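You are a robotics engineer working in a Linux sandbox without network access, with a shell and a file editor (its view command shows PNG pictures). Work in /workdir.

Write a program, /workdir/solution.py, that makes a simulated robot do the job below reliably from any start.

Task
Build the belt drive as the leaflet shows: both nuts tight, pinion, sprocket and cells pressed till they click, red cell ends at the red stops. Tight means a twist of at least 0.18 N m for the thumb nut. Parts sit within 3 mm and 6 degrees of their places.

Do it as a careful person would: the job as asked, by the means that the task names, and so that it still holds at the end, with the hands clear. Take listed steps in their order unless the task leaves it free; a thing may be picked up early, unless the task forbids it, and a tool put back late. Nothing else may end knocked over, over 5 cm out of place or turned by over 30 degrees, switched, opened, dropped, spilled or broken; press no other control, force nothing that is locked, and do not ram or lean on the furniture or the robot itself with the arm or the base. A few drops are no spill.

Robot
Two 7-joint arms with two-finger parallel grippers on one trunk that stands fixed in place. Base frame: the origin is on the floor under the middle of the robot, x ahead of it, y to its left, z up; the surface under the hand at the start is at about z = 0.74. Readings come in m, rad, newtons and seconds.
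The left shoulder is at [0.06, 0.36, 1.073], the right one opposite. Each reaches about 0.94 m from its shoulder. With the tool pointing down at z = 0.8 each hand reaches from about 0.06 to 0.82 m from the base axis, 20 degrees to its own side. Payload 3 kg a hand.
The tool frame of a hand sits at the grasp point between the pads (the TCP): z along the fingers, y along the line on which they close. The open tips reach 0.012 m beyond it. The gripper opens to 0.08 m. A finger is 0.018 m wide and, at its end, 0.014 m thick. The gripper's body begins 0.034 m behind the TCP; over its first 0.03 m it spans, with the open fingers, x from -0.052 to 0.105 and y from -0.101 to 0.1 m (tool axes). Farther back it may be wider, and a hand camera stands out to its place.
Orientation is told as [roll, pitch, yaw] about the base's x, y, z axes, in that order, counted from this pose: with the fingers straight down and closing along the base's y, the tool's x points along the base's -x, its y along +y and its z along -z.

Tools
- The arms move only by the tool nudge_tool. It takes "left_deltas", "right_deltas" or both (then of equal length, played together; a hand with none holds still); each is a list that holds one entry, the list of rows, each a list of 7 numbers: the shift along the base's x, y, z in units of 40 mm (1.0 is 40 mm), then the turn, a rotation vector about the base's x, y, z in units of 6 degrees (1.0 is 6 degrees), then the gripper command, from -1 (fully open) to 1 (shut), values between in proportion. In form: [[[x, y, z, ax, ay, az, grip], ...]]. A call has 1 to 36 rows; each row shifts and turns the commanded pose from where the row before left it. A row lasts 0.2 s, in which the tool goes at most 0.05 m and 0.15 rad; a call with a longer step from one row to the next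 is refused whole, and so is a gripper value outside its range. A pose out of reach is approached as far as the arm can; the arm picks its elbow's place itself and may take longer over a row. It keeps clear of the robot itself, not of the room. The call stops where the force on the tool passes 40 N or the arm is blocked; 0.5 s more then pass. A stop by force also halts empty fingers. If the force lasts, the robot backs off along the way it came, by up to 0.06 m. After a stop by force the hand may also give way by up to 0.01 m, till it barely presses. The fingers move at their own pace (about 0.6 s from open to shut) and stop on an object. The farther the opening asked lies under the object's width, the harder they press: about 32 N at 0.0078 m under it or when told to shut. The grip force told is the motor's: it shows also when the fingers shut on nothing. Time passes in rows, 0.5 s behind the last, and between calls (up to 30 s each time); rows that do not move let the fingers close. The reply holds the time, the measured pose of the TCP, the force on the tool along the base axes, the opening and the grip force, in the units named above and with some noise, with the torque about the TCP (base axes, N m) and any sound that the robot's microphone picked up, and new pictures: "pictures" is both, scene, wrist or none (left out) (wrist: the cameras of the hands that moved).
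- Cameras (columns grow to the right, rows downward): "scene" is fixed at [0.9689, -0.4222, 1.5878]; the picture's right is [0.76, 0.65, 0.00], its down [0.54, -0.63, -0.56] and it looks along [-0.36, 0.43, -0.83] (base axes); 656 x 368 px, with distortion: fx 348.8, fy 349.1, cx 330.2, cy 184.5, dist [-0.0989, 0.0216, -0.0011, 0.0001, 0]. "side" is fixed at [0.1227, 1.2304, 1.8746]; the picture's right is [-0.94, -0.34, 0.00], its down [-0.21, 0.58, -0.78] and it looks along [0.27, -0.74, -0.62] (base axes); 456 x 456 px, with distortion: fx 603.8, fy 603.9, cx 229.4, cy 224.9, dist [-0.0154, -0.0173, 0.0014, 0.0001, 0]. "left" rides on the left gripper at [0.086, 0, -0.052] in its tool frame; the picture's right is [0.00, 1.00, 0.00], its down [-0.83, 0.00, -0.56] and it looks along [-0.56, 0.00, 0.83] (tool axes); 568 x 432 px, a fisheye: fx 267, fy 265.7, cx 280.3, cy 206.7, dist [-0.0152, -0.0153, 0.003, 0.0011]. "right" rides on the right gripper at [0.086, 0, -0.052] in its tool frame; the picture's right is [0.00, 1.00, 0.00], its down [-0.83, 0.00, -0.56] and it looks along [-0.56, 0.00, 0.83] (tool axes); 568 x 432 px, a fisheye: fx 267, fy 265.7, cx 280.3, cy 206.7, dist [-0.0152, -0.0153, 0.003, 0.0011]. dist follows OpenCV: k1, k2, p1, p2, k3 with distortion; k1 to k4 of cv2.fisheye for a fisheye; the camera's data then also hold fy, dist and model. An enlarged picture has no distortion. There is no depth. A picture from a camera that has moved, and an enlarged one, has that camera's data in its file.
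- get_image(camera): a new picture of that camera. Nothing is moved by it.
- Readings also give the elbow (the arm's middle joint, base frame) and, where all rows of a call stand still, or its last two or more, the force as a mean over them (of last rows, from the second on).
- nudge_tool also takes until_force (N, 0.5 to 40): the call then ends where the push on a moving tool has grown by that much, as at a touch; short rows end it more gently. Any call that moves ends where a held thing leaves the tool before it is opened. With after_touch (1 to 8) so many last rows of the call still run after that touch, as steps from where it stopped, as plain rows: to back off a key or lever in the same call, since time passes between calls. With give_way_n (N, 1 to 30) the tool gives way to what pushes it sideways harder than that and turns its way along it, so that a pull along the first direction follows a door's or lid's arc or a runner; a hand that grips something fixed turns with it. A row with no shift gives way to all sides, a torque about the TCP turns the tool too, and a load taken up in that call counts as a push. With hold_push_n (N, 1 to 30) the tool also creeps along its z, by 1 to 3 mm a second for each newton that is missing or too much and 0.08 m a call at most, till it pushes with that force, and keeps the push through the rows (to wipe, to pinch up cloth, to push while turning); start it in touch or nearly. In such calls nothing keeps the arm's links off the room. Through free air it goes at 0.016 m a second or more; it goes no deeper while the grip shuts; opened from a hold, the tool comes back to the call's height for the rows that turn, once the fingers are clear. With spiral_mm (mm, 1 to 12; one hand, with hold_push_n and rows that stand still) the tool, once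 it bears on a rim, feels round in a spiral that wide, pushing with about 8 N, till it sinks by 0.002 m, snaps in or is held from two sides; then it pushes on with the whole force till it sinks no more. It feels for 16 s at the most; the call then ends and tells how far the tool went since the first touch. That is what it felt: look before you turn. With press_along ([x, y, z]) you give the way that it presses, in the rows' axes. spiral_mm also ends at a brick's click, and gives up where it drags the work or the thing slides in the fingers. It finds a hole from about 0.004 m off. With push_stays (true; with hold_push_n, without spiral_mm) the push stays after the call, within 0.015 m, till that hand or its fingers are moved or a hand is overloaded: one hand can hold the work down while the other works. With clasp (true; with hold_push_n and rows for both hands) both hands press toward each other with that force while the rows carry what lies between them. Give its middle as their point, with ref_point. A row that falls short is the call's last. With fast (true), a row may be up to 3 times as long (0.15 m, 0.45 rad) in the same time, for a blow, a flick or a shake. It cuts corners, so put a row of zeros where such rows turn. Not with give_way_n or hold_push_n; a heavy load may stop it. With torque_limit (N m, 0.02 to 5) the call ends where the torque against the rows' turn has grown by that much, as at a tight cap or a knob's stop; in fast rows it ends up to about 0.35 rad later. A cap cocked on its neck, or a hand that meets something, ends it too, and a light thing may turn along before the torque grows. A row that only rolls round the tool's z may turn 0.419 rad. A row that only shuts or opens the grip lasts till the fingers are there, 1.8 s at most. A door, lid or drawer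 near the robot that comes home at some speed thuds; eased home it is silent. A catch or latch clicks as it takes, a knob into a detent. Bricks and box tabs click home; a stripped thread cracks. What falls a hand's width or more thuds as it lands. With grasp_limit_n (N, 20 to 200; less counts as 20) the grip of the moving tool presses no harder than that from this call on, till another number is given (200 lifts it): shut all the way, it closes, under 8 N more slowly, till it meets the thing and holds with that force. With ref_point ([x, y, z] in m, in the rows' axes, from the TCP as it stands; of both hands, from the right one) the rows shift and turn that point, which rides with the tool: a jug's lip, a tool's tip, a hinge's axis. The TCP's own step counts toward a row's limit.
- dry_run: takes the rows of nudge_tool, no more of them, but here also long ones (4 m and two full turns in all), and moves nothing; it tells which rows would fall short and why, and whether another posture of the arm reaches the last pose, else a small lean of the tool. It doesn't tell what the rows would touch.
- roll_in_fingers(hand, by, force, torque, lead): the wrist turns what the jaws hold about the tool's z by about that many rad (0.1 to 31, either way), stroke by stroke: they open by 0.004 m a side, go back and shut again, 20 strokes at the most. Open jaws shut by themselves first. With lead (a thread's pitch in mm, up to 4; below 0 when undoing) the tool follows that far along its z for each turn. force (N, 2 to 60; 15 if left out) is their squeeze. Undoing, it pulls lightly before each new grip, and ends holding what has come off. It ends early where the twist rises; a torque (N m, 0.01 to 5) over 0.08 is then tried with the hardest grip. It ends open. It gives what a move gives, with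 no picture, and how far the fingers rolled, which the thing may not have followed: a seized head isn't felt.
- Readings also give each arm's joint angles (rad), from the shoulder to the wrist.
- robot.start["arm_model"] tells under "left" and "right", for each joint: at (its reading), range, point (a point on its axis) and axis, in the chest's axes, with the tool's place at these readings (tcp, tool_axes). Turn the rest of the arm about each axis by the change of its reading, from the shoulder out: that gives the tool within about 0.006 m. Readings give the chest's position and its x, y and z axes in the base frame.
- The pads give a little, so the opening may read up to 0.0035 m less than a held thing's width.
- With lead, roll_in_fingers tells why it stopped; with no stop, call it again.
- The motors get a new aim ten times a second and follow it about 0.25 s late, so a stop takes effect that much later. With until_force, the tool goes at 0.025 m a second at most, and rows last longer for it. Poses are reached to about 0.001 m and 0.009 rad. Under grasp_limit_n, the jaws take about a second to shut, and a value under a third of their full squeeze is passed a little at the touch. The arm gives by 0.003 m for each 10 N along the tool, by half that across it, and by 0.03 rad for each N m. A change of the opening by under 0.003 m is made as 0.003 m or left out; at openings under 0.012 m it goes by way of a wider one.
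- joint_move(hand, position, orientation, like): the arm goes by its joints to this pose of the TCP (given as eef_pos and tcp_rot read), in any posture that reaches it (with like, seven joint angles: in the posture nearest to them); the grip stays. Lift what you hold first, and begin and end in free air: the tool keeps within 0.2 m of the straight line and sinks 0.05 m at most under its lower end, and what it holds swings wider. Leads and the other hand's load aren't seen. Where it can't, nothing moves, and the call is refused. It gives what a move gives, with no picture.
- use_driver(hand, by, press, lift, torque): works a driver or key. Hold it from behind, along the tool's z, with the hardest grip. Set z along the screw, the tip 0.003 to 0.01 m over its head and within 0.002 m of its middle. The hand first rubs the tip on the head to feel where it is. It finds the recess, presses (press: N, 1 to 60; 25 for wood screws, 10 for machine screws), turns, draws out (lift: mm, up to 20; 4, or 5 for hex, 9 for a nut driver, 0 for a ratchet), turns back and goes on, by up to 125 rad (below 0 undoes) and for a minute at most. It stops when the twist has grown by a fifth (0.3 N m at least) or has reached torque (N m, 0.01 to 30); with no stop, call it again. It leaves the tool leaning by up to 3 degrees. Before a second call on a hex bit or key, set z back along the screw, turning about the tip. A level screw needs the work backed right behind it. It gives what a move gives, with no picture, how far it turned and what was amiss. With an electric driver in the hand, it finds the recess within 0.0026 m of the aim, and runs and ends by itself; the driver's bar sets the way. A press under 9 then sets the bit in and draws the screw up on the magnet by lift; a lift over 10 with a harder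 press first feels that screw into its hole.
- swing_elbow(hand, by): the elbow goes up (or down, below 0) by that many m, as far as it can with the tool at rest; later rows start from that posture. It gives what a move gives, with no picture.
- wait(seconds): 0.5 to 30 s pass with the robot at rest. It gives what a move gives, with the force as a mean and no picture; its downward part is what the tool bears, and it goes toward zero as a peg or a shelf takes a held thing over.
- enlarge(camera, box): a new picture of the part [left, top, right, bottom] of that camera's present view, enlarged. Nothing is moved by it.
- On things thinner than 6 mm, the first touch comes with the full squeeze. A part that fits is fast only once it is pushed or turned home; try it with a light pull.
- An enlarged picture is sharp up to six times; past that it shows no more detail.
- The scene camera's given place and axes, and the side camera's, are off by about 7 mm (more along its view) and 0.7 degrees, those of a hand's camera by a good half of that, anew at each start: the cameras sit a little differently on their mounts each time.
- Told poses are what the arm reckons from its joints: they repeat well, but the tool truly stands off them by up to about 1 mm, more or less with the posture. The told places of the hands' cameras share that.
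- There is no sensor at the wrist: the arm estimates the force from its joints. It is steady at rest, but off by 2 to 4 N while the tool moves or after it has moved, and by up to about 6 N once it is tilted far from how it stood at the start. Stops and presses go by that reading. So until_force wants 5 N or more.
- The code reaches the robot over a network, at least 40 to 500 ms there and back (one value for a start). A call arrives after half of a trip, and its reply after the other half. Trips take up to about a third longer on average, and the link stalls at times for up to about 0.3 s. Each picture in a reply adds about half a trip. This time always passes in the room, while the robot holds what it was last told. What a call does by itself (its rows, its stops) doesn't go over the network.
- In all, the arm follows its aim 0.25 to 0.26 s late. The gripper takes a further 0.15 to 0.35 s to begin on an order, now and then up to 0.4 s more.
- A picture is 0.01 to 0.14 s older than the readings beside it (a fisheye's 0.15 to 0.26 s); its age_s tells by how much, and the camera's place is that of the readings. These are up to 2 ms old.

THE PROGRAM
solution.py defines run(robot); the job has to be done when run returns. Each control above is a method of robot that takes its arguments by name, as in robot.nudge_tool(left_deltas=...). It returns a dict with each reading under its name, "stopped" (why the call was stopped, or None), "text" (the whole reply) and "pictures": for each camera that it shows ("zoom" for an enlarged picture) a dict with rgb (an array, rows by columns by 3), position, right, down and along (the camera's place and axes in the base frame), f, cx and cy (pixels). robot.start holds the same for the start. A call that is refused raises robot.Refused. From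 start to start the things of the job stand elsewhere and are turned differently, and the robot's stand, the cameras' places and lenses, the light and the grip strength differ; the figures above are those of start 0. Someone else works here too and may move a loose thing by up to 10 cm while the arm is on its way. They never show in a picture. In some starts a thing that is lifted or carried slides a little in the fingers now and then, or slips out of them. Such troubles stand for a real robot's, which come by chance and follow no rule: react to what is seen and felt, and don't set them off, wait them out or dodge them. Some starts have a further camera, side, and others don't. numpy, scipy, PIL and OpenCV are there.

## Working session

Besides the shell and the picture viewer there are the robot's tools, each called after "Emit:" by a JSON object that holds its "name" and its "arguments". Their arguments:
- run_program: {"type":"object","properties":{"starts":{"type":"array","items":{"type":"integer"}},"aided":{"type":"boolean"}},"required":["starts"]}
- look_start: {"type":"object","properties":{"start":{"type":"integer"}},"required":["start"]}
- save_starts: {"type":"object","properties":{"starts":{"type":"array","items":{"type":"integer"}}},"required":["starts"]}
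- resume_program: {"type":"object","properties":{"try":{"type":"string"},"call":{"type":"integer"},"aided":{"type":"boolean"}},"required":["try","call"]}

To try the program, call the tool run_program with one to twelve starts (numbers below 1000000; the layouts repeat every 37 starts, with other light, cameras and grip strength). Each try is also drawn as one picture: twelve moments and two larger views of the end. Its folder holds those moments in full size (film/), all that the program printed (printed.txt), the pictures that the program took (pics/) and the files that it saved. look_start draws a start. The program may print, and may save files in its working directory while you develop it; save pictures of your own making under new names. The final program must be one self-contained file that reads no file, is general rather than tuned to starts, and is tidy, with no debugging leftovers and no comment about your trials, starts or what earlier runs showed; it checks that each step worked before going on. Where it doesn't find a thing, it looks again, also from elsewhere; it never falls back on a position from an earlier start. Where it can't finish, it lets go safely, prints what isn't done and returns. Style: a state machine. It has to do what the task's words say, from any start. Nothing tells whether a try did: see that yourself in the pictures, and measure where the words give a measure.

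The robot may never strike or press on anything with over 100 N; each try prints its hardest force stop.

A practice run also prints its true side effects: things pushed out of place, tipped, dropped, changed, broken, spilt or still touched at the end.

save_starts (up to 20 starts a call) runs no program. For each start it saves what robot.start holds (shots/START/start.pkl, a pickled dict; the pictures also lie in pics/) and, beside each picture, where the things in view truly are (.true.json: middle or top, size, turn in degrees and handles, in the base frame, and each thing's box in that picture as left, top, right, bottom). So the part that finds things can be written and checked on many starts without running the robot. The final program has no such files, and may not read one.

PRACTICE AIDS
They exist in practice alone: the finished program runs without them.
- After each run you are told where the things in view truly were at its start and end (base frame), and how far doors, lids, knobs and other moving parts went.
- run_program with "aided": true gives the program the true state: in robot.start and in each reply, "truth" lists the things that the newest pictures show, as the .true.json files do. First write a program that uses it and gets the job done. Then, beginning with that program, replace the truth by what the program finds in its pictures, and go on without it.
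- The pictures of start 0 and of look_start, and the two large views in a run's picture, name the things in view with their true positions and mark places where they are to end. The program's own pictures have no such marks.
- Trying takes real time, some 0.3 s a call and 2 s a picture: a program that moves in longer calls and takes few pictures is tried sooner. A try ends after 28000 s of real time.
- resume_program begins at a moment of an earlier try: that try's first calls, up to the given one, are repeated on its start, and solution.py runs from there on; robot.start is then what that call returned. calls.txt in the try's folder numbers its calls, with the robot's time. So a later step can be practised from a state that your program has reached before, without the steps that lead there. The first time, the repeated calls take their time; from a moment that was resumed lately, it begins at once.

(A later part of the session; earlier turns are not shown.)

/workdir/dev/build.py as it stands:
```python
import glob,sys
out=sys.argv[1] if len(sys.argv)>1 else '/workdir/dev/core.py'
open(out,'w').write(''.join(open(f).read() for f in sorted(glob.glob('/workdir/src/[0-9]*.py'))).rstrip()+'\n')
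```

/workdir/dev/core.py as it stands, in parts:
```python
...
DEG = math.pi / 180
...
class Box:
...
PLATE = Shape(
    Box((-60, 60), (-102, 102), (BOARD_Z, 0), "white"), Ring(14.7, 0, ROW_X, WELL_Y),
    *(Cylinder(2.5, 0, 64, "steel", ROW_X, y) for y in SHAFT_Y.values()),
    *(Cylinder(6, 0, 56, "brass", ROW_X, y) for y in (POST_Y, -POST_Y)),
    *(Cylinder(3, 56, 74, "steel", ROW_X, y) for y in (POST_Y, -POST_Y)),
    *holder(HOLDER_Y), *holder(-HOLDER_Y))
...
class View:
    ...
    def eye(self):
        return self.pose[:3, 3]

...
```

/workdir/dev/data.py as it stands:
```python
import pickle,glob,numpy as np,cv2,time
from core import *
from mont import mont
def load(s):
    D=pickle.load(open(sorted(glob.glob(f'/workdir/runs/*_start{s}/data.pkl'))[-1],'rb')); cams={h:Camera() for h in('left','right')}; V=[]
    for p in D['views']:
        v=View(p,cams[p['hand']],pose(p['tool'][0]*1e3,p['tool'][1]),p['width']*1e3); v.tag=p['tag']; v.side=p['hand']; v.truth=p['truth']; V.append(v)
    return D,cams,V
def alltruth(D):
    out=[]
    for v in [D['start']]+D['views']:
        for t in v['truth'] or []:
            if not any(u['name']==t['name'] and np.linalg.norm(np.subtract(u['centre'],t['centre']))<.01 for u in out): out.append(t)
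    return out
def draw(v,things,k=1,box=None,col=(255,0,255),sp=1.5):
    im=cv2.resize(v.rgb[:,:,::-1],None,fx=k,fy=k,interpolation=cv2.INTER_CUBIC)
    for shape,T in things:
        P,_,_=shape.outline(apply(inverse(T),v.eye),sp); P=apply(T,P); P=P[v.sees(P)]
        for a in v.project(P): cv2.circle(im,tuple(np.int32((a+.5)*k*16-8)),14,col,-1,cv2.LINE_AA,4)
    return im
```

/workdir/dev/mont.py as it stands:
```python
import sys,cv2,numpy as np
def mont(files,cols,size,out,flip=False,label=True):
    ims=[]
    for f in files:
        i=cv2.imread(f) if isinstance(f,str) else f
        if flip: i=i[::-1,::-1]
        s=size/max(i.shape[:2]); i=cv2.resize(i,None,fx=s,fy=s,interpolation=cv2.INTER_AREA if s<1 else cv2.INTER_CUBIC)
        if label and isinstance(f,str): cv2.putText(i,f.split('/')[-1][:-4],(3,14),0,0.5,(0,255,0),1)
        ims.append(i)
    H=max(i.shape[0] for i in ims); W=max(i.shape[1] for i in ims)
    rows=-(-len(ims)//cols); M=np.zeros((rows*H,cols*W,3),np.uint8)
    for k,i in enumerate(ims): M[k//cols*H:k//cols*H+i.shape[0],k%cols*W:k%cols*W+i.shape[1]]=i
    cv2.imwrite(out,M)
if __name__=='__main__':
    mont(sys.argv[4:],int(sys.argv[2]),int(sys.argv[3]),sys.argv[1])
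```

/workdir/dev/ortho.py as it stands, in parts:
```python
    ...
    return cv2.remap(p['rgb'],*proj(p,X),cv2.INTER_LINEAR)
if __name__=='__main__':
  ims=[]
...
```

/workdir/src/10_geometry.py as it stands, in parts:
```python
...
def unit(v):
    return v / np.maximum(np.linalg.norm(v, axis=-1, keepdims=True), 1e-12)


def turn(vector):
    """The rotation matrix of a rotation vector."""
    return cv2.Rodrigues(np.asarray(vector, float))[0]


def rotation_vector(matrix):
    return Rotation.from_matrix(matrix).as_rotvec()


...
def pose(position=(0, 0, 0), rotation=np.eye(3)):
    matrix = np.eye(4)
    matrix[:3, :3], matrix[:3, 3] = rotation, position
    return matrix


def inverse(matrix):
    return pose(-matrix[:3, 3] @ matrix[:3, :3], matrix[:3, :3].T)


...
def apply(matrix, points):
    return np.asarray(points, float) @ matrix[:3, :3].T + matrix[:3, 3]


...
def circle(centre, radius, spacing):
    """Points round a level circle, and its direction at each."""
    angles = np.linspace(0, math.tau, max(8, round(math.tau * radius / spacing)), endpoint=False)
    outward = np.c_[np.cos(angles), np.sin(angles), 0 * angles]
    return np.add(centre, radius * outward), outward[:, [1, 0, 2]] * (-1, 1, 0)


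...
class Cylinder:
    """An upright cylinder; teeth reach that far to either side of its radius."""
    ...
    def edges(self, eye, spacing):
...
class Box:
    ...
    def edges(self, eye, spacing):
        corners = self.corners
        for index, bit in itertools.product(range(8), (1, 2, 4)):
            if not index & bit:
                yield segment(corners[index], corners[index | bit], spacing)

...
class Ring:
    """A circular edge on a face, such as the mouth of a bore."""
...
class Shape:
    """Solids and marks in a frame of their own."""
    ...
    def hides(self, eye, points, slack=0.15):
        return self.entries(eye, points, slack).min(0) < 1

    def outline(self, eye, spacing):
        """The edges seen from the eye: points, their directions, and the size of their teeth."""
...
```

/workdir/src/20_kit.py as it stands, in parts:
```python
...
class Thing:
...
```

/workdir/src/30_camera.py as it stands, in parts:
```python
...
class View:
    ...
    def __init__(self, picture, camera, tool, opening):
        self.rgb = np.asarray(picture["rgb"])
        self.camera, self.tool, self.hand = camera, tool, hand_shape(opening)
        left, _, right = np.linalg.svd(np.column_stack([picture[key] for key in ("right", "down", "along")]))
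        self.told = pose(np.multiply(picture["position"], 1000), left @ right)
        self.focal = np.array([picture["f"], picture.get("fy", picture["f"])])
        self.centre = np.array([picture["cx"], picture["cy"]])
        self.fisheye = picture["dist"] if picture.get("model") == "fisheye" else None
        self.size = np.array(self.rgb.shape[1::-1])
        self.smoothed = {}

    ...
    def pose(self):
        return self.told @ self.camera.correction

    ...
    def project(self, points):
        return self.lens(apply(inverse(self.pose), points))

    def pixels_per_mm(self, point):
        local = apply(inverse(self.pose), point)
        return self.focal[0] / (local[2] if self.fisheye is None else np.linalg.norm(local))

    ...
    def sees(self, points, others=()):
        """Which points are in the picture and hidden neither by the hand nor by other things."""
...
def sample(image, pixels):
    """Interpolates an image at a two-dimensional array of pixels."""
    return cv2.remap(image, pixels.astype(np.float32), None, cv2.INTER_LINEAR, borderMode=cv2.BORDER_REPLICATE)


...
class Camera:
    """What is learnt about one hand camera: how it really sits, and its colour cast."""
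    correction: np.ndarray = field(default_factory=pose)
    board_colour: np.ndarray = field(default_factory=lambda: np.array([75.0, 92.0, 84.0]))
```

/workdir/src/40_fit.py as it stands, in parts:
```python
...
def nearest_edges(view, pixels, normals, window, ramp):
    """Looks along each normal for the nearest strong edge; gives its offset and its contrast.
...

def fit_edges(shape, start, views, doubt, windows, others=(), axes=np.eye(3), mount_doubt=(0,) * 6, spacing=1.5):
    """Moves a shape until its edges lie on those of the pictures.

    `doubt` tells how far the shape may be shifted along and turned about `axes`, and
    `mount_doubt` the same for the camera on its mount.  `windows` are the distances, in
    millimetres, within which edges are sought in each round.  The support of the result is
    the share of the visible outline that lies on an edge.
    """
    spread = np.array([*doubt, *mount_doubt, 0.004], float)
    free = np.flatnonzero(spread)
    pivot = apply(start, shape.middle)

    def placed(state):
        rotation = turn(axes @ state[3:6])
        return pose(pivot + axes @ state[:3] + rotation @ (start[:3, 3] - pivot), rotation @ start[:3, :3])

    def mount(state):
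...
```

View /tmp/m1.png

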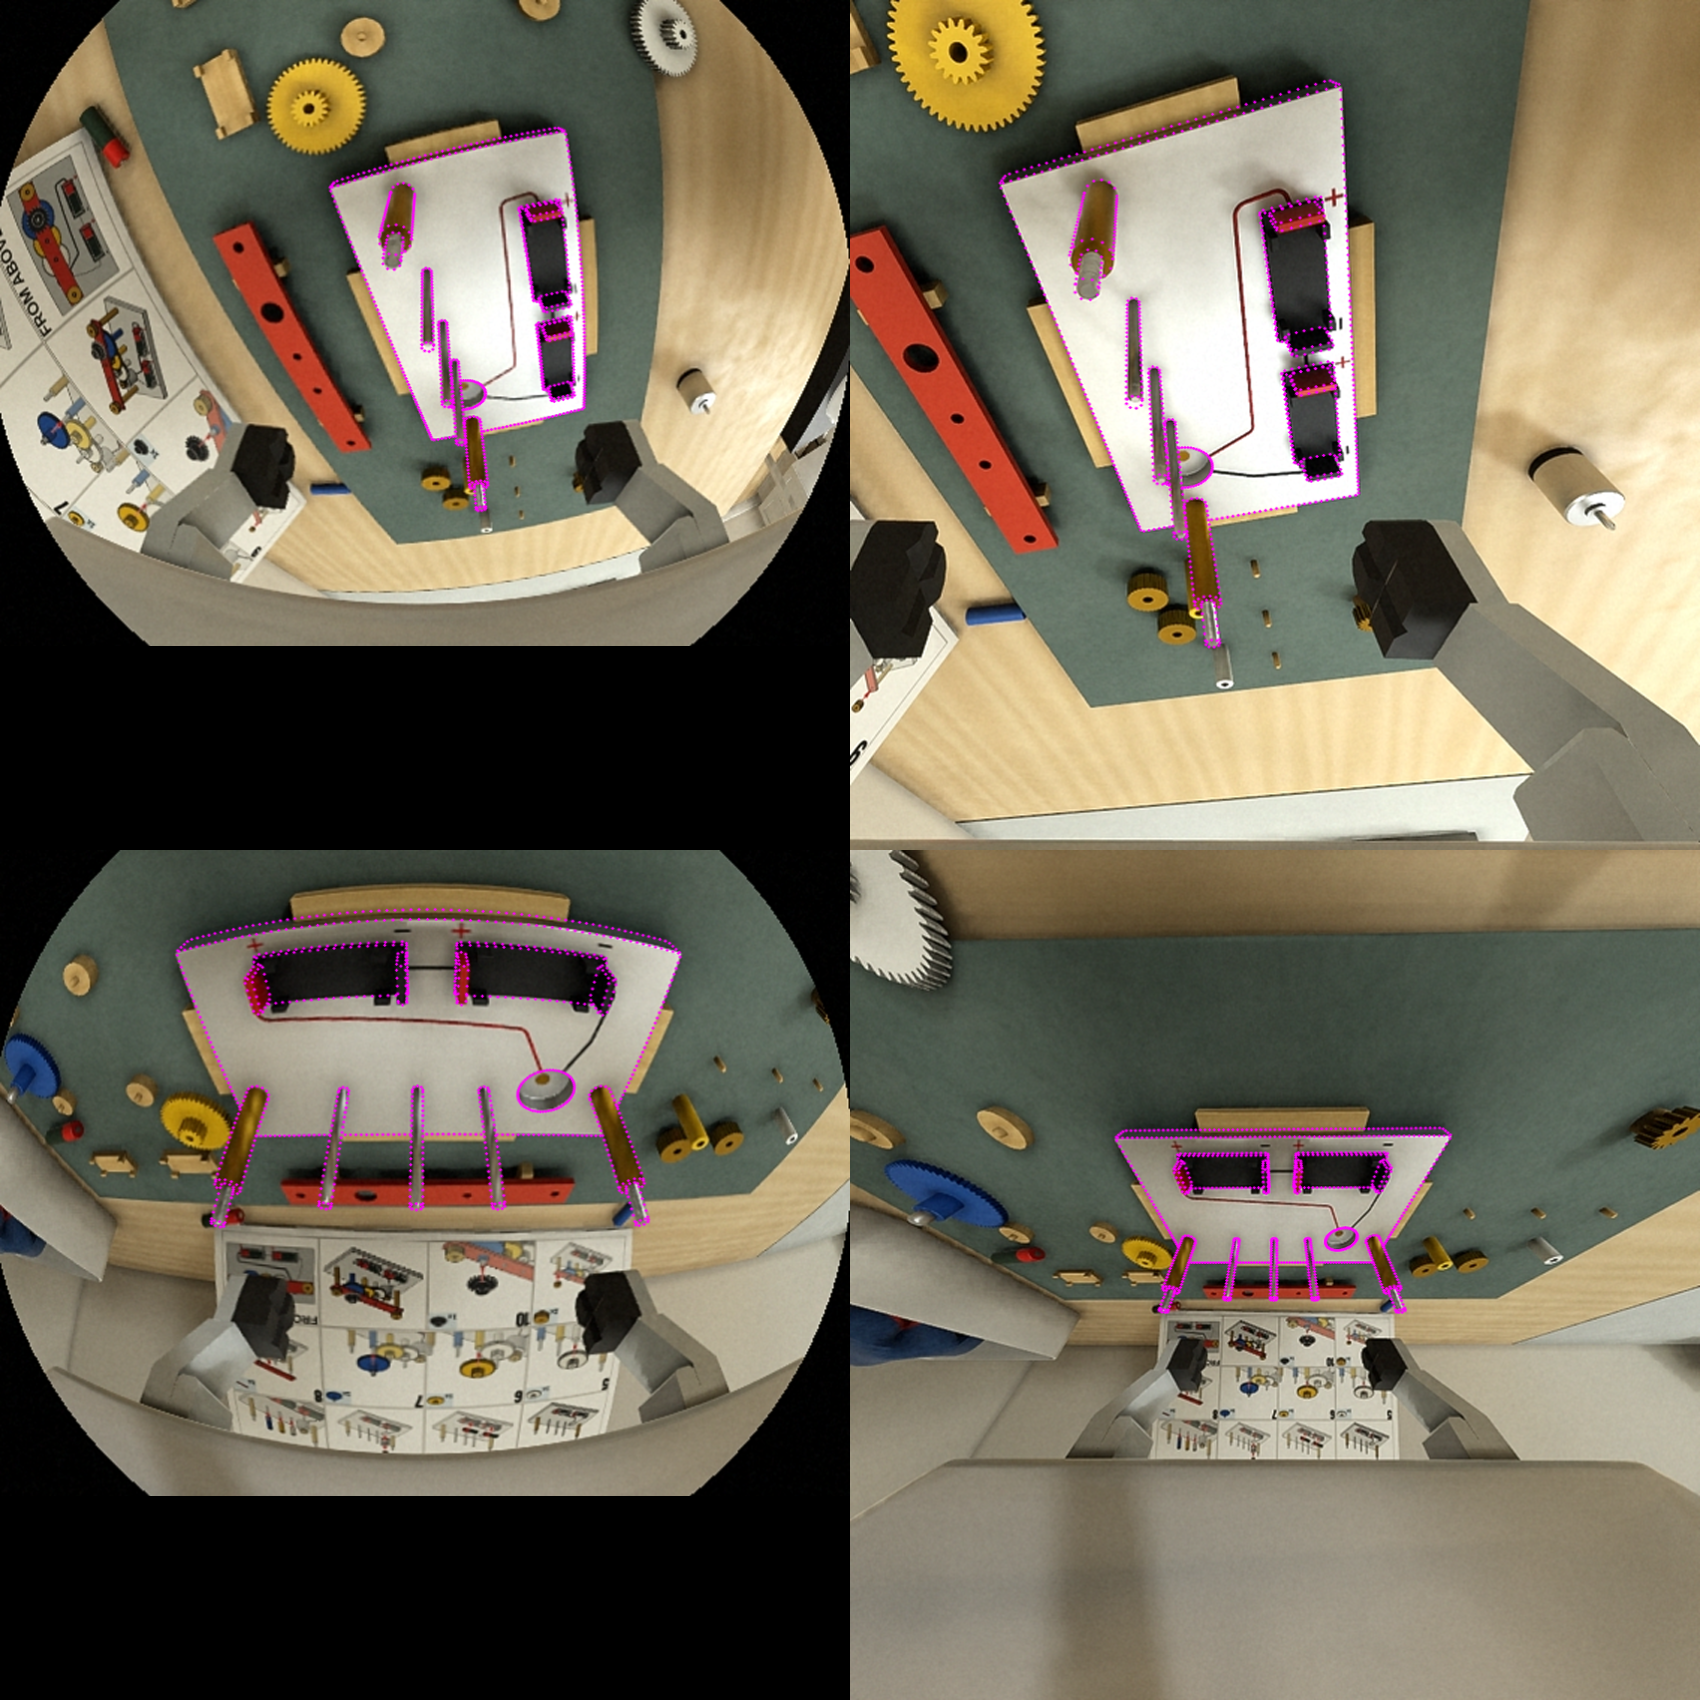

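```bash
cd /workdir/dev; cat > t_cal2.py <<'EOF'
from data import *
np.set_printoptions(precision=2,suppress=True,linewidth=200)
a=math.atan2(.5625,.8268); MOUNT=pose([86,0,-52],np.array([[0,1,0],[-np.cos(a),0,-np.sin(a)],[-np.sin(a),0,np.cos(a)]]).T)
for mode in(0,1):
  dev=[];pl=[]
  for s in(49,52,53,65,67,73):
    D,cams,V=load(s); c=[t for t in alltruth(D) if t['name']=='drive plate'][0]['centre']
    for h in cams:
      vs=[v for v in V if v.side==h and v.tag[:4]=='calz']
      if mode:
        for v in vs: v.told=v.tool@MOUNT
      F=fit_edges(PLATE,pose([c[0]*1e3,c[1]*1e3,761]),vs,(10,10,10,0,0,.05),(8,8,6,6,4,4,3,2,1,.7,.7),mount_doubt=(4,4,4,.01,.01,.01),spacing=3)
      cams[h].correction=F.correction; dd=[]
      for v in vs:
        G=fit_edges(PLATE,F.pose,[v],(3,3,3,0,0,0),(2,1,.7,.7),spacing=2); d=inverse(F.pose)@G.pose; dd.append(d[:3,3])
      dev+=dd; pl.append(F.pose[:3,3]-[c[0]*1e3,c[1]*1e3,761])
      print(mode,s,h.ljust(5),pl[-1],(rotation_vector(F.pose[:3,:3])[2]/DEG).round(2),F.correction[:3,3],rotation_vector(F.correction[:3,:3])/DEG,round(F.support,2),np.abs(dd).max(0))
  print(np.std(dev,0),np.mean(pl,0),np.std(pl,0))
EOF
python3 t_cal2.py
```

```text
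0 49 left  [-0.56 -0.13 -1.7 ] -0.2 [1.55 2.39 5.52] [-0.19  0.25  0.3 ] 0.87 [1.   1.14 1.49]
0 49 right [-0.51  0.18  1.75] -0.0 [0.49 0.62 7.52] [ 0.47 -0.12 -0.09] 0.87 [0.75 0.91 1.27]
0 52 left  [-0.57  0.14 -0.73] -0.16 [1.14 0.91 2.35] [ 0.09 -0.3  -0.06] 0.87 [0.15 0.28 0.54]
0 52 right [0.85 0.05 1.11] -0.04 [-1.11  2.03 -6.29] [ 0.2  -0.08  0.16] 0.85 [0.8  1.07 1.5 ]
0 53 left  [ 0.49  0.53 -1.42] 0.04 [-4.1   5.31 -2.45] [-0.01  0.12  0.54] 0.82 [0.5  0.75 0.96]
0 53 right [ 0.87  0.07 -0.34] -0.04 [ 1.28 -0.69 -6.86] [0.23 0.33 0.13] 0.77 [0.31 0.61 0.75]
0 65 left  [ 0.56 -0.91 -1.55] 0.03 [0.31 3.71 3.81] [ 0.14 -0.08 -0.15] 0.81 [0.41 0.56 0.74]
0 65 right [-0.39 -0.24  0.22] -0.56 [-2.99  0.37  1.52] [ 0.11 -0.58  0.59] 0.86 [0.46 0.65 0.93]
0 67 left  [-1.08  0.18 -0.9 ] -0.12 [ 4.04  0.39 -0.28] [-0.09  0.03  0.04] 0.7 [0.1  0.11 0.27]
0 67 right [0.2  1.62 0.6 ] -0.34 [0.12 0.43 5.01] [-0.15 -0.15  0.2 ] 0.77 [2.19 2.76 4.79]
0 73 left  [ 1.25 -0.05 -1.5 ] -0.21 [-0.41 -0.26 -3.66] [ 0.03 -0.5  -0.23] 0.8 [0.39 0.64 0.89]
0 73 right [ 0.74 -0.47 -0.18] -0.04 [-5.47  1.33  4.07] [ 0.13  0.04 -0.15] 0.83 [0.47 0.85 1.05]
[0.38 0.74 0.87] [ 0.15  0.08 -0.39] [0.71 0.58 1.08]
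1 49 left  [-0.25  0.62 -0.96] -0.11 [1.35 1.83 3.9 ] [-0.19  0.31  0.23] 0.87 [0.17 0.22 0.51]
1 49 right [ 0.31 -0.04 -0.33] -0.07 [ 0.55 -0.83  8.39] [ 0.43 -0.15 -0.03] 0.88 [0.7  0.79 1.01]
1 52 left  [-0.37  0.39 -0.2 ] -0.07 [1.05 0.41 0.52] [ 0.16 -0.26 -0.13] 0.85 [0.66 0.99 1.12]
1 52 right [ 0.74 -0.28 -0.66] 0.04 [-1.16  0.18 -7.7 ] [ 0.12 -0.08  0.06] 0.85 [0.42 0.36 0.78]
1 53 left  [ 0.22 -0.39  0.27] -0.11 [-3.42  5.3  -3.6 ] [-0.03 -0.03  0.54] 0.8 [0.31 0.48 0.78]
1 53 right [-0.17  0.37 -0.95] -0.01 [ 1.29 -0.48 -8.13] [0.35 0.43 0.06] 0.75 [0.11 0.17 0.24]
1 65 left  [ 0.54  0.38 -0.04] -0.23 [0.97 3.7  4.15] [ 0.12 -0.29  0.11] 0.82 [0.87 1.21 1.6 ]
1 65 right [ 0.11 -0.21 -1.34] -0.13 [-3.67 -0.68  1.86] [ 0.07 -0.43  0.25] 0.86 [0.32 0.46 0.59]
1 67 left  [ 0.05 -0.07  0.19] -0.02 [3.36 0.48 0.68] [-0.11  0.11 -0.03] 0.72 [0.54 0.96 1.15]
1 67 right [ 0.22  1.25 -0.49] -0.59 [ 0.69 -0.33  4.38] [-0.12 -0.32  0.44] 0.82 [1.74 2.15 3.35]
1 73 left  [ 0.19  0.28 -0.6 ] -0.19 [-0.25 -0.69 -4.73] [-0.03 -0.56 -0.2 ] 0.8 [0.03 0.17 0.5 ]
1 73 right [0.47 0.33 0.1 ] -0.37 [-4.93  1.19  1.58] [ 0.02 -0.13  0.09] 0.82 [0.42 0.38 0.84]
[0.34 0.61 0.9 ] [ 0.17  0.22 -0.42] [0.31 0.43 0.49]
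```

```bash
cd /workdir/src; python3 - <<'EOF'
s=open('40_fit.py').read()
s=s.replace("mount_doubt=(0,) * 6, spacing=1.5):","mount_doubt=(0,) * 6,\n              size_doubt=0.0, spacing=1.5):").replace("[*doubt, *mount_doubt, 0.004]","[*doubt, *mount_doubt, size_doubt]")
open('40_fit.py','w').write(s)
s=open('30_camera.py').read()
s=s.replace('''        left, _, right = np.linalg.svd(np.column_stack([picture[key] for key in ("right", "down", "along")]))
        self.told = pose(np.multiply(picture["position"], 1000), left @ right)
''','').replace("return self.told @ self.camera.correction","return self.tool @ self.camera.mount").replace("correction: np.ndarray = field(default_factory=pose)","mount: np.ndarray")
open('30_camera.py','w').write(s)
s=open('../dev/data.py').read()
s=s.replace("def load(s):","a=math.atan2(.5625,.8268); MOUNT=pose([86,0,-52],np.array([[0,1,0],[-np.cos(a),0,-np.sin(a)],[-np.sin(a),0,np.cos(a)]]).T)\nnp.set_printoptions(precision=2,suppress=True,linewidth=200)\ndef load(s):").replace("Camera()","Camera(MOUNT)")
open('../dev/data.py','w').write(s)
EOF
cd ../dev; python3 build.py; cat > t_cal2.py <<'EOF'
from data import *
for kind in(('calz',),('cal',),('cal','calz')):
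  dev=[];pl=[]
  for s in(49,52,53,65,67,73):
    D,cams,V=load(s); c=[t for t in alltruth(D) if t['name']=='drive plate'][0]['centre']
    for h in cams:
      vs=[v for v in V if v.side==h and v.tag[:-1] in kind]
      F=fit_edges(PLATE,pose([c[0]*1e3,c[1]*1e3,761]),vs,(10,10,10,0,0,.05),(8,8,6,6,4,4,3,2,1,.7,.7),mount_doubt=(4,4,4,.01,.01,.01),spacing=3)
      cams[h].mount=MOUNT@F.correction; dd=[]
      for v in vs:
        G=fit_edges(PLATE,F.pose,[v],(3,3,3,0,0,0),(2,1,.7,.7),spacing=2); d=inverse(F.pose)@G.pose; dd.append(d[:3,3])
      dev+=dd; pl.append(F.pose[:3,3]-[c[0]*1e3,c[1]*1e3,761])
      if len(kind)==1: print(s,h.ljust(5),pl[-1],(rotation_vector(F.pose[:3,:3])[2]/DEG).round(2),F.correction[:3,3],rotation_vector(F.correction[:3,:3])/DEG,round(F.support,2),np.abs(dd).max(0))
  print(kind,np.std(dev,0),np.mean(pl,0),np.std(pl,0))
EOF
python3 t_cal2.py
```

```text
49 left  [-0.32  0.63 -0.94] -0.12 [1.36 1.83 3.54] [-0.19  0.31  0.24] 0.87 [0.06 0.13 0.29]
49 right [ 0.08 -0.03 -0.23] -0.09 [ 0.58 -0.84  7.25] [ 0.45 -0.16 -0.02] 0.87 [0.08 0.17 0.59]
52 left  [-0.11  0.39 -0.36] -0.06 [1.04 0.34 2.05] [ 0.13 -0.26 -0.13] 0.85 [0.31 0.33 0.14]
52 right [ 0.85 -0.29 -0.72] 0.06 [-1.18  0.14 -7.04] [ 0.1  -0.07  0.05] 0.85 [0.04 0.05 0.26]
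53 left  [ 0.06 -0.4   0.25] -0.12 [-3.46  5.34 -4.36] [-0.01 -0.02  0.55] 0.8 [0.16 0.11 0.21]
53 right [-0.16  0.37 -0.95] -0.01 [ 1.29 -0.5  -8.05] [0.35 0.43 0.06] 0.75 [0.06 0.13 0.24]
65 left  [0.17 0.41 0.16] -0.25 [1.02 3.77 2.1 ] [ 0.15 -0.3   0.13] 0.8 [0.42 0.17 0.26]
65 right [-0.01 -0.2  -1.29] -0.14 [-3.67 -0.67  1.25] [ 0.08 -0.43  0.26] 0.86 [0.06 0.18 0.33]
67 left  [-0.21 -0.08  0.28] -0.03 [ 3.34  0.55 -0.69] [-0.08  0.12 -0.02] 0.72 [0.32 0.22 0.35]
67 right [-0.44  1.27  0.01] -0.62 [ 0.66 -0.16  0.51] [-0.04 -0.31  0.47] 0.76 [0.74 0.24 0.36]
73 left  [ 0.14  0.29 -0.58] -0.2 [-0.25 -0.66 -5.01] [-0.02 -0.57 -0.2 ] 0.8 [0.18 0.1  0.35]
73 right [0.53 0.33 0.09] -0.37 [-4.91  1.18  1.89] [ 0.02 -0.14  0.09] 0.82 [0.24 0.37 0.7 ]
('calz',) [0.15 0.13 0.25] [ 0.05  0.22 -0.36] [0.34 0.44 0.51]
49 left  [-0.37  0.6  -0.81] 0.02 [1.09 2.3  3.25] [-0.13  0.45  0.15] 0.77 [0.37 1.28 1.55]
49 right [-0.16  0.02  0.45] -0.06 [ 0.71 -0.02  6.45] [ 0.47 -0.13  0.02] 0.81 [0.45 0.85 0.84]
52 left  [-0.12  0.3   0.93] 0.09 [0.73 1.32 1.1 ] [ 0.13 -0.11 -0.27] 0.76 [0.27 0.64 1.26]
52 right [ 0.77 -0.03 -0.54] -0.06 [-1.08  0.51 -7.13] [0.07 0.01 0.24] 0.76 [0.65 0.93 1.07]
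53 left  [ 0.04 -0.31  0.04] 0.0 [-3.49  4.93 -4.02] [-0.1   0.07  0.49] 0.73 [0.52 0.47 1.09]
53 right [-0.15  0.36 -0.43] -0.0 [ 1.56 -1.01 -8.1 ] [0.15 0.41 0.02] 0.68 [0.32 0.53 0.89]
65 left  [ 0.22 -0.16  0.38] 0.01 [0.37 3.48 2.4 ] [-0.02 -0.09 -0.09] 0.72 [0.13 0.29 0.7 ]
65 right [-0.13 -0.61 -0.56] 0.33 [-4.44  0.03  0.69] [ 0.02 -0.2  -0.12] 0.73 [1.73 0.81 1.57]
67 left  [-0.43 -0.08  0.  ] -0.16 [ 3.79  1.18 -0.37] [0.04 0.08 0.08] 0.63 [0.48 0.61 0.43]
67 right [-0.71  0.87  0.31] 0.08 [-0.35  1.87  0.31] [ 0.2   0.04 -0.19] 0.62 [0.26 0.86 1.04]
73 left  [ 0.08  0.05 -0.07] 0.05 [-0.72 -0.36 -5.3 ] [-0.08 -0.4  -0.43] 0.73 [0.47 0.88 1.  ]
73 right [ 0.59 -0.1   0.84] 0.01 [-5.51  1.94  1.53] [ 0.06  0.09 -0.24] 0.71 [0.25 0.99 1.13]
('cal',) [0.28 0.4  0.53] [-0.03  0.08  0.05] [0.4  0.38 0.54]
('cal', 'calz') [0.28 0.4  0.44] [ 0.    0.09 -0.32] [0.37 0.37 0.53]
```

```bash
cd /workdir/dev; cat >> data.py <<'EOF'
def calibrated(s):
    D,cams,V=load(s); c=[t for t in alltruth(D) if t['name']=='drive plate'][0]['centre']; plates={}
    for h in cams:
        vs=[v for v in V if v.side==h and (v.tag[:-1]=='calz' or v.tag in('cal0','cal1','cal2','cal5'))]
        F=fit_edges(PLATE,pose([c[0]*1e3,c[1]*1e3,761]),vs,(10,10,10,0,0,.05),(8,8,6,4,3,2,1,.7),mount_doubt=(4,4,4,.01,.01,.01),spacing=3)
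        cams[h].mount=MOUNT@F.correction; plates[h]=F.pose
    return D,cams,V,plates
def ortho(v,T,z,x0,x1,y0,y1,res,grid=20):
    xs=np.arange(x0,x1,res); ys=np.arange(y0,y1,res); G=np.stack(np.meshgrid(xs,ys,indexing='ij')+(np.full((len(xs),len(ys)),z*1.),),-1)
    im=sample(v.rgb,v.project(apply(T,G)))[:,:,::-1].copy()
    if grid:
        for x in range(int(np.ceil(x0/grid))*grid,int(x1),grid):
            cv2.putText(im,str(x),(0,int((x-x0)/res)+4),0,.35,(0,255,0),1)
            for y in range(int(np.ceil(y0/grid))*grid,int(y1),grid):
                cv2.circle(im,(int((y-y0)/res+.5),int((x-x0)/res+.5)),1,(255,0,255),-1); cv2.putText(im,str(y),(int((y-y0)/res)-10,10),0,.33,(0,255,0),1)
    return im
EOF
cat > t_fix.py <<'EOF'
from data import *
D,cams,V,P=calibrated(53)
g=lambda h,t:[v for v in V if v.side==h and v.tag==t][0]
a=ortho(g('right','cal1'),P['right'],-3,-90,150,-290,0,.4); b=ortho(g('left','cal1'),P['left'],-3,-90,150,0,290,.4)
c=ortho(g('left','calz4'),P['left'],1,-90,150,-145,145,.4)
cv2.imwrite('/tmp/m1.png',np.vstack([np.hstack([a,b]),np.hstack([c,ortho(g('left','calz2'),P['left'],1,-90,150,-145,145,.4)])]))
EOF
python3 t_fix.py
```

```text
(no output)
```

View /tmp/m1.png

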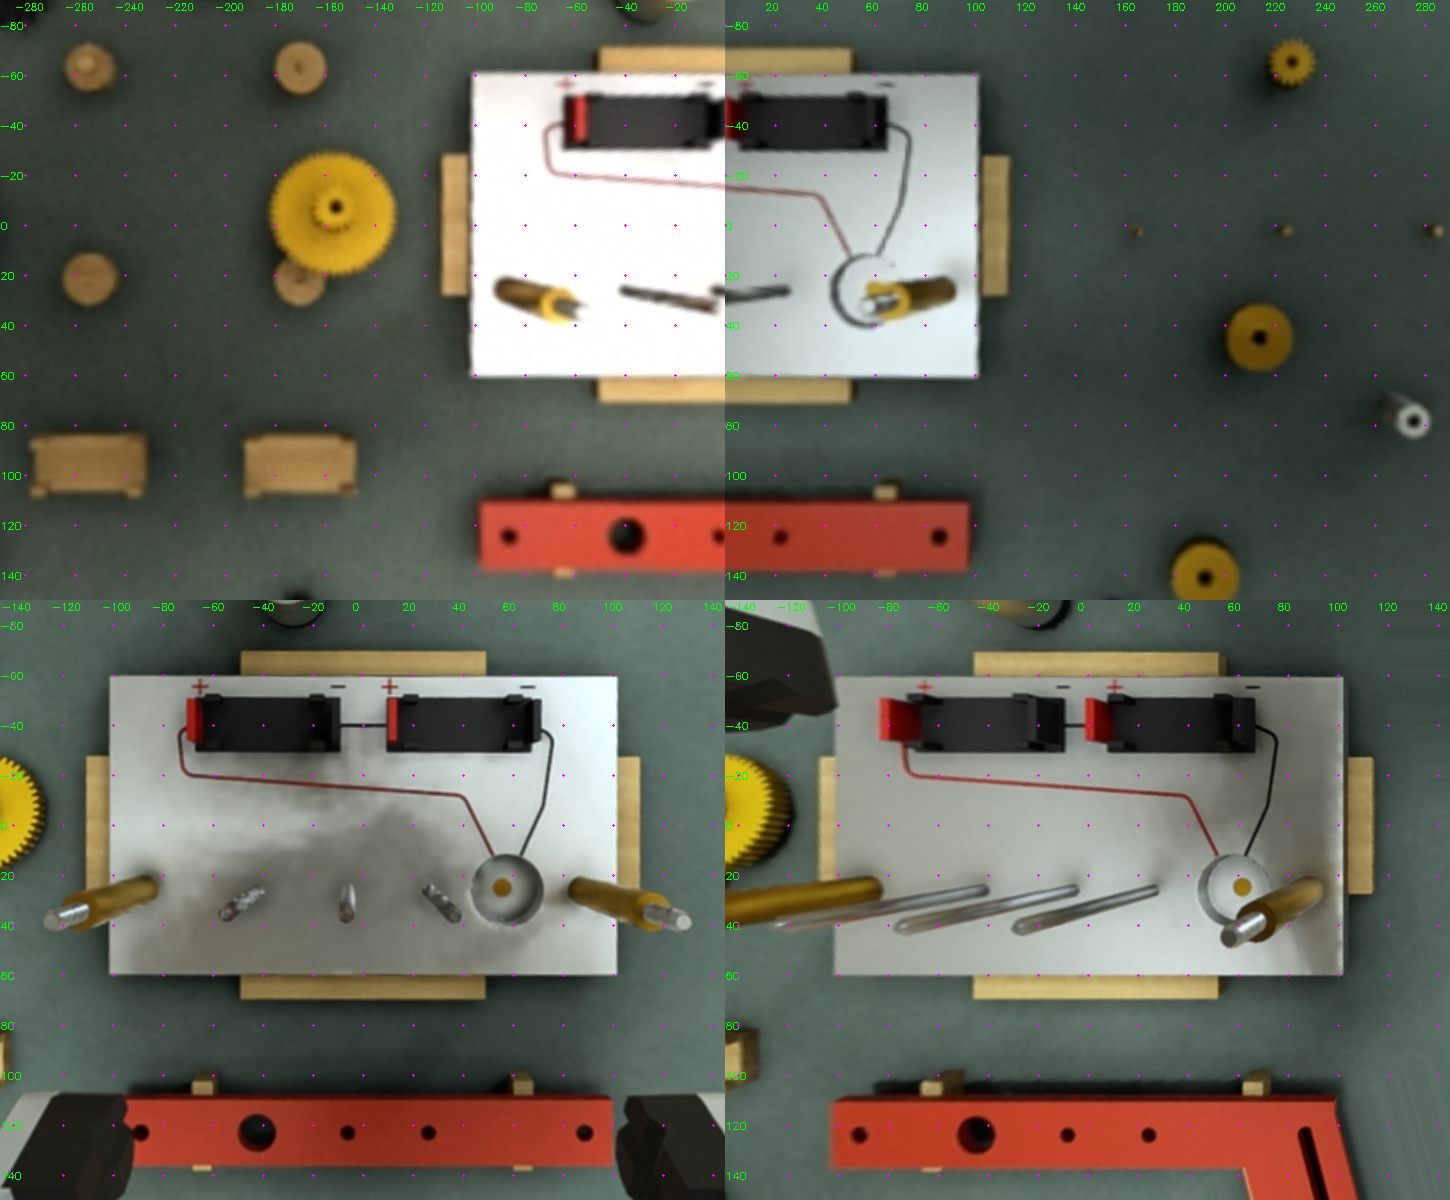

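```bash
cd /workdir/dev; cat > t_fix.py <<'EOF'
from data import *
from scipy.optimize import minimize
def pfit(make,p0,sets,wins=(3,2,1,1,.7),others=lambda T:[]):
    p=np.array(p0,float)
    for w in wins:
        J=[];r=[]
        for v,T in sets:
            sh=make(p); eye=apply(inverse(T),v.eye); sc=v.pixels_per_mm(apply(T,sh.middle))
            def pts(sh,ref=None):
                R=[e for m in sh.members for e in m.edges(eye,1e9 if 0 else 1.0)]
                if ref is not None: R=[(np.array([np.interp(np.linspace(0,1,n),np.linspace(0,1,len(a)),a[:,k]) for k in range(3)]).T if len(a)!=n else a,b) for (a,b),n in zip(R,ref)]
                return np.vstack([a for a,b in R]),np.vstack([b for a,b in R]),[len(a) for a,b in R]
            P,tn,ref=pts(sh); ok=~sh.hides(eye,P)&v.sees(apply(T,P),others(T))
            if ok.sum()<10: continue
            u=v.project(apply(T,P)); n=unit(v.project(apply(T,P+.05*tn))-u)[:,::-1]*(-1,1); d,g=nearest_edges(v,u,n,max(1.5,w*sc),0*u[:,0]); ok&=g>12
            J.append(np.array([((v.project(apply(T,pts(make(p+1e-4*e),ref)[0]))-u)*n).sum(1)/1e-4 for e in np.eye(len(p))]).T[ok]/sc); r.append(d[ok]/sc)
        J=np.vstack(J); r=np.concatenate(r); x=0*p
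        for i in range(6): W=1/(1+((r-J@x)/(.25*w))**2); x=np.linalg.solve(J.T@(J*W[:,None])+np.eye(len(p))*.3,J.T@(W*r))
        p+=x
    return p,len(r),np.median(abs(r)).round(2)
if __name__=='__main__':
  S=[]
  for s in(53,73,52):
    D,cams,V,P=calibrated(s); S+=[(v,P[v.side]) for v in V if v.fisheye is None]
  oth=lambda T:[Thing(PLATE,T)]
  print('fence',pfit(lambda p:Shape(Box((-p[0],-60.5),(-p[1],p[1]),(-12,p[2]),''),Box((p[0],60.5),(-p[1],p[1]),(-12,p[2]),''),Box((-p[3],p[3]),(102.5,p[4]),(-12,p[2]),''),Box((-p[3],p[3]),(-102.5,-p[4]),(-12,p[2]),'')),[70,50,-6,28,112],S,others=oth))
  print('peg',pfit(lambda p:Shape(*[c for x in(p[0],p[1]) for y in(p[2],p[3]) for c in(Cylinder(p[4],-12,p[5],'',x,y),Cylinder(p[6],p[5],p[7],'',x,y))]),[-63,22,-170,-255,10,-4,2.5,1],S))
  print('pins',pfit(lambda p:Shape(*[Cylinder(p[0],-12,p[1],'',p[2],y) for y in(p[3],p[4],p[5])]),[2,-3,2,165,225,285],S))
  print('cradle',pfit(lambda p:Shape(*[b for y in(-170,-255) for b in [Box((p[0]-p[1],p[0]+p[1]),(y-p[2],y+p[2]),(-12,p[3]),'')]+[Box((p[0]+a*p[4],p[0]+a*p[5]),(y+c*p[6],y+c*p[7]),(p[3],p[8]),'') for a in(-1,1) for c in(-1,1)]]),[97,11,22,-6,7.5,11.5,16,22,-1],S))
  print('lug',pfit(lambda p:Shape(*[b for y in(-p[0],p[0]) for b in [Box((122+a*p[2],122+a*p[3]),(y-p[1],y+p[1]),(-12,p[4]),'') for a in(-1,1)]]),[63,4,14,18,1],S,others=lambda T:[Thing(Shape(Box((109,135),(-99,99),(-2,3),'')),T)]))
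  print('board',pfit(lambda p:Shape(Box((p[0],p[1]),(-p[2],p[2]),(p[3],p[4]),'')),[-123,167,340,-21,-12],S))
  print('clips',pfit(lambda p:Shape(*[b for y in(-38,38) for b in [Box((-40-p[5],-40+p[5]),(y-p[6],y+p[6]),(0,p[7]),''),Box((-40-p[8],-40+p[8]),(y-p[6],y-p[9]),(p[7],p[10]),''),Box((-40-p[8],-40+p[8]),(y+p[6],y+p[9]),(p[7],p[10]),'')]+[Box((-40+a*p[0],-40+a*p[1]),(y+c*p[2],y+c*p[3]),(p[7],p[4]),'') for a in(-1,1) for c in(-1,1)]]),[7.5,11,18,24,10,11,29,3,8,26,15],S))
  print('bridge',pfit(lambda p:Shape(Box((p[0]-p[1],p[0]+p[1]),(-p[2],p[2]),(p[3],p[4]),''),*[Ring(r,p[4],p[0],y) for r,y in((p[5],88),(p[5],-88),(p[6],26),(p[6],-6),(p[7],-42))]),[122,13,99,-2,3,3.3,2.9,7.5],S))
EOF
python3 t_fix.py
```

```text
fence (array([ 71.06,  50.03,  -3.76,  28.09, 113.1 ]), 15661, np.float64(0.2))
peg (array([ -62.68,   22.16, -170.  , -255.4 ,    9.88,   -3.6 ,    2.21,    1.42]), 9110, np.float64(0.38))
pins (array([  1.89,  -1.93,   2.09, 165.35, 225.39, 285.54]), 2568, np.float64(0.34))
cradle (array([97.35, 11.07, 21.93, -6.01,  7.7 , 11.04, 16.06, 21.85, -0.99]), 16152, np.float64(0.39))
lug (array([65.03,  4.01, 12.66, 17.86, -1.78]), 4747, np.float64(0.36))
board (array([-122.66,  166.74,  339.8 ,  -22.29,  -12.28]), 33462, np.float64(0.3))
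clips (array([ 7.67, 10.59, 17.42, 22.64, 11.21, 10.82, 28.8 ,  2.57,  7.82, 25.72, 14.83]), 28718, np.float64(0.29))
bridge (array([122.04,  13.25,  99.15,  -1.27,   3.37,   3.01,   2.59,   7.24]), 26210, np.float64(0.26))
```

```bash
cd /workdir/dev; cat > /tmp/a.py <<'EOF'
import sys; sys.path.insert(0,'/workdir/dev')
from data import *
D,cams,V,P=calibrated(53)
g=lambda h,t:[v for v in V if v.side==h and v.tag==t][0]
T=pose(); 
ims=[ortho(g(h,t),T,740,780,1100,-260,320,1,40) for h,t in(('right','cal1'),('left','cal1'),('right','cal3'),('left','cal5'))]
b=[ortho(g('right',t),T,820,620,940,-620,-260,1,40) for t in('cal0','cal1')]
b.append(np.zeros((320,440,3),np.uint8))
cv2.imwrite('/tmp/m1.png',np.vstack([np.hstack(ims[:2]),np.hstack(ims[2:]),np.hstack(b)]))
EOF
python3 /tmp/a.py
```

```text
(no output)
```

View /tmp/m1.png

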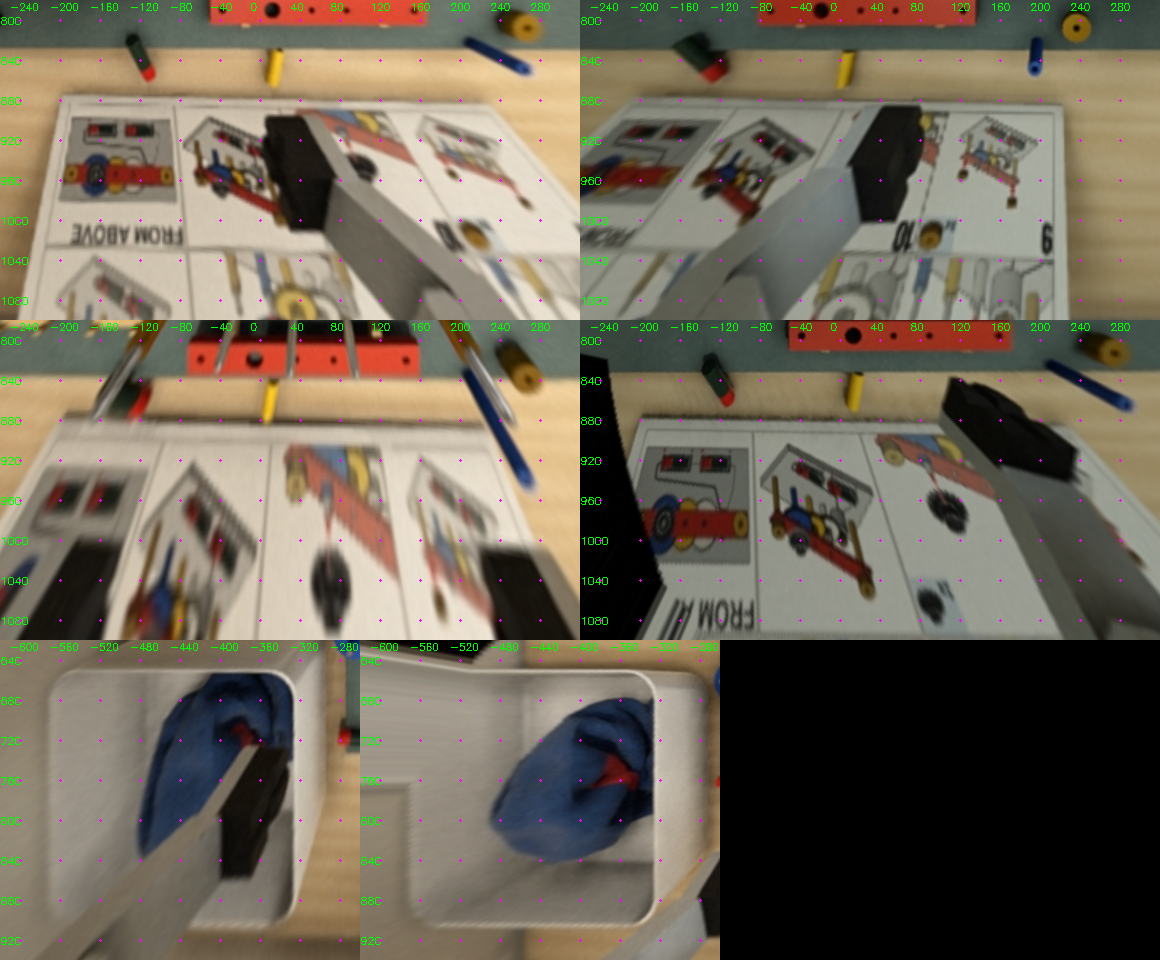

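```bash
cd /workdir/dev; cat > /tmp/a.py <<'EOF'
import sys; sys.path.insert(0,'/workdir/dev')
from data import *
D,cams,V,P=calibrated(53)
vs=[v for v in V if v.tag[:3]=='cal']
sh=Shape(Box((0,3),(-210,210),(0,297),''))
for lean in(20,25,30,35,40,45,50):
    F=fit_edges(sh,pose([881,13,741],turn(Z*-1.3*DEG)@turn(Y*lean*DEG)),vs,(10,10,3,0,.1,.05),(15,10,6,4,2,1),spacing=8,size_doubt=.02)
    print(lean,F.pose[:3,3],rotation_vector(F.pose[:3,:3])/DEG,F.support)
    if lean==20 or F.support>best.support: best=F
ims=[draw(v,[(sh,best.pose)],1,sp=6) for v in vs if v.tag in('cal0','cal3','cal2')]
mont(ims,3,568,'/tmp/m1.png')
EOF
python3 /tmp/a.py
```

```text
20 [876.76  12.89 744.91] [ 0.12 28.98 -1.29] 0.8653539798528456
25 [876.57  12.85 745.02] [ 0.22 29.21 -1.2 ] 0.8781751742642128
30 [876.43  12.79 745.1 ] [ 0.3  29.39 -1.11] 0.8847515849464339
35 [876.3   12.65 745.15] [ 0.38 29.54 -1.01] 0.8950966334756805
40 [875.63  12.86 745.92] [ 0.39 41.51 -1.11] 0.7446158872393888
45 [875.77  13.1  745.81] [ 0.43 43.51 -0.99] 0.7351321359489017
50 [875.86  13.15 745.69] [ 0.47 43.88 -0.85] 0.7348119476590713
```

View /tmp/m1.png

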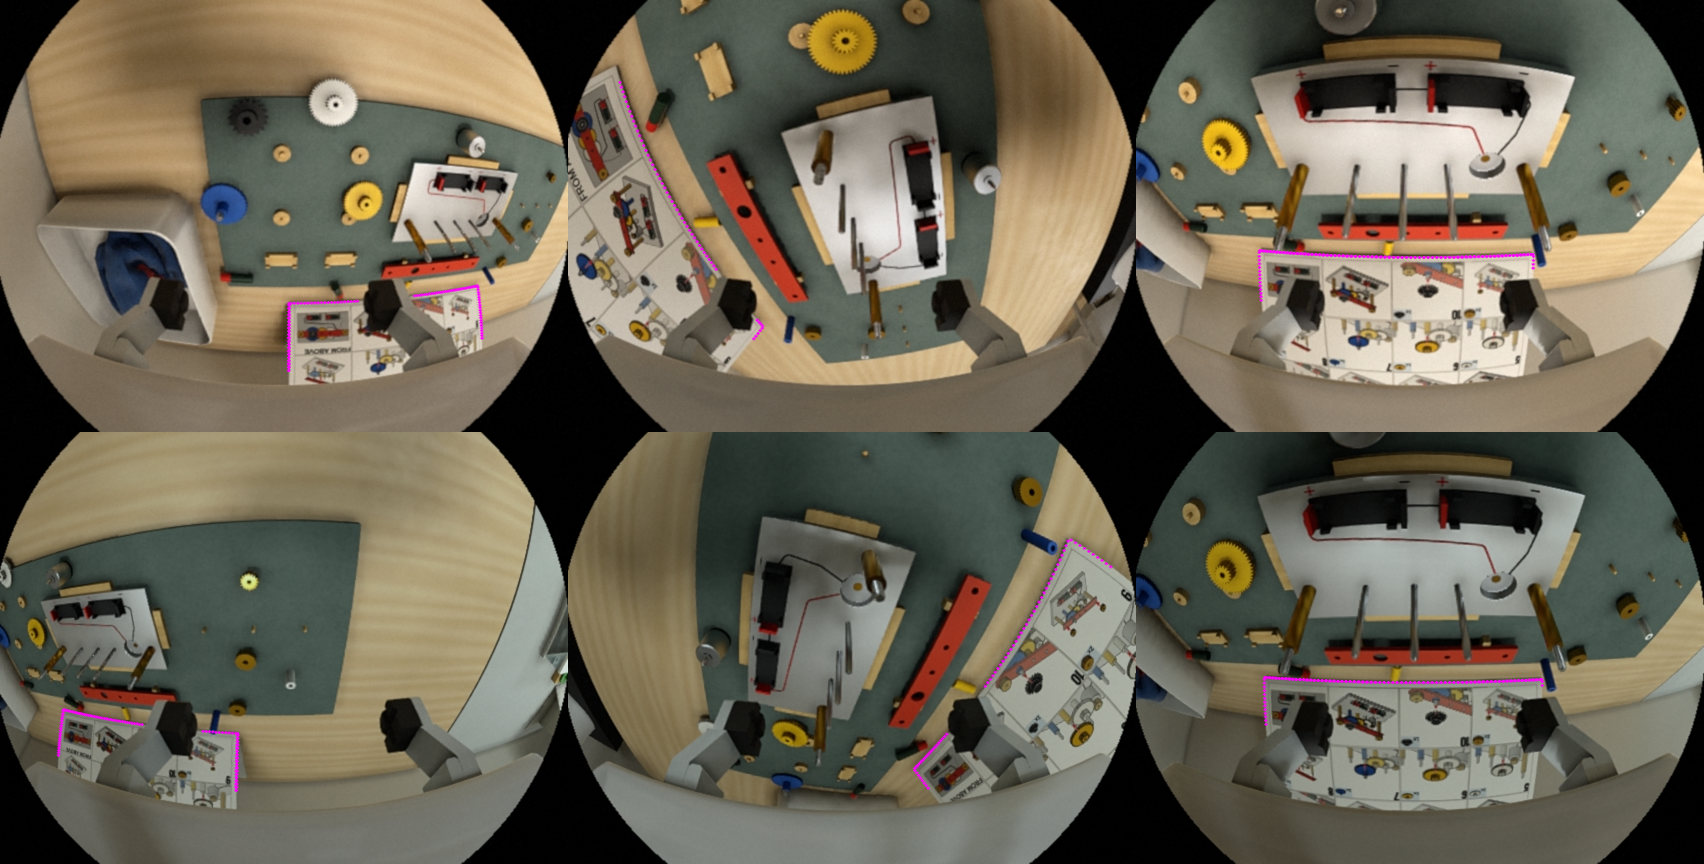

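```bash
cd /workdir/dev; cat > /tmp/a.py <<'EOF'
import sys; sys.path.insert(0,'/workdir/dev')
from data import *
D,cams,V,P=calibrated(53)
sh=Shape(Box((0,3),(-210,210),(0,297),'')); ims=[]
for k in('scene','side'):
  if k not in D['start']['pictures']: continue
  p=D['start']['pictures'][k]; im=cv2.resize(p['rgb'][:,:,::-1],None,fx=1.4,fy=1.4)
  for lean,col in((30,(255,0,255)),(40,(0,255,0))):
    T=pose([876,13,745],turn(Z*-1.1*DEG)@turn(Y*lean*DEG)); Q=apply(T,sh.outline(np.array([-500,0,100.]),8)[0])/1e3
    C=(Q-p['position'])@np.array([p['right'],p['down'],p['along']]).T
    u=cv2.projectPoints(C,np.zeros(3),np.zeros(3),np.array([[p['f'],0,p['cx']],[0,p['fy'],p['cy']],[0,0,1]]),np.array(p['dist']))[0][:,0]
    for a in u: cv2.circle(im,tuple(np.int32(a*1.4)),1,col,-1)
  ims.append(im)
v=V[0]; ims.append(draw(v,[],1.5))
im=ims[-1]
P,_,_=v.hand.outline(apply(inverse(v.tool),v.eye),1)
for a in v.project(apply(v.tool,P)): cv2.circle(im,tuple(np.int32(a*1.5)),1,(255,0,255),-1)
mont(ims,2,900,'/tmp/m1.png')
EOF
python3 /tmp/a.py
```

```text
(no output)
```

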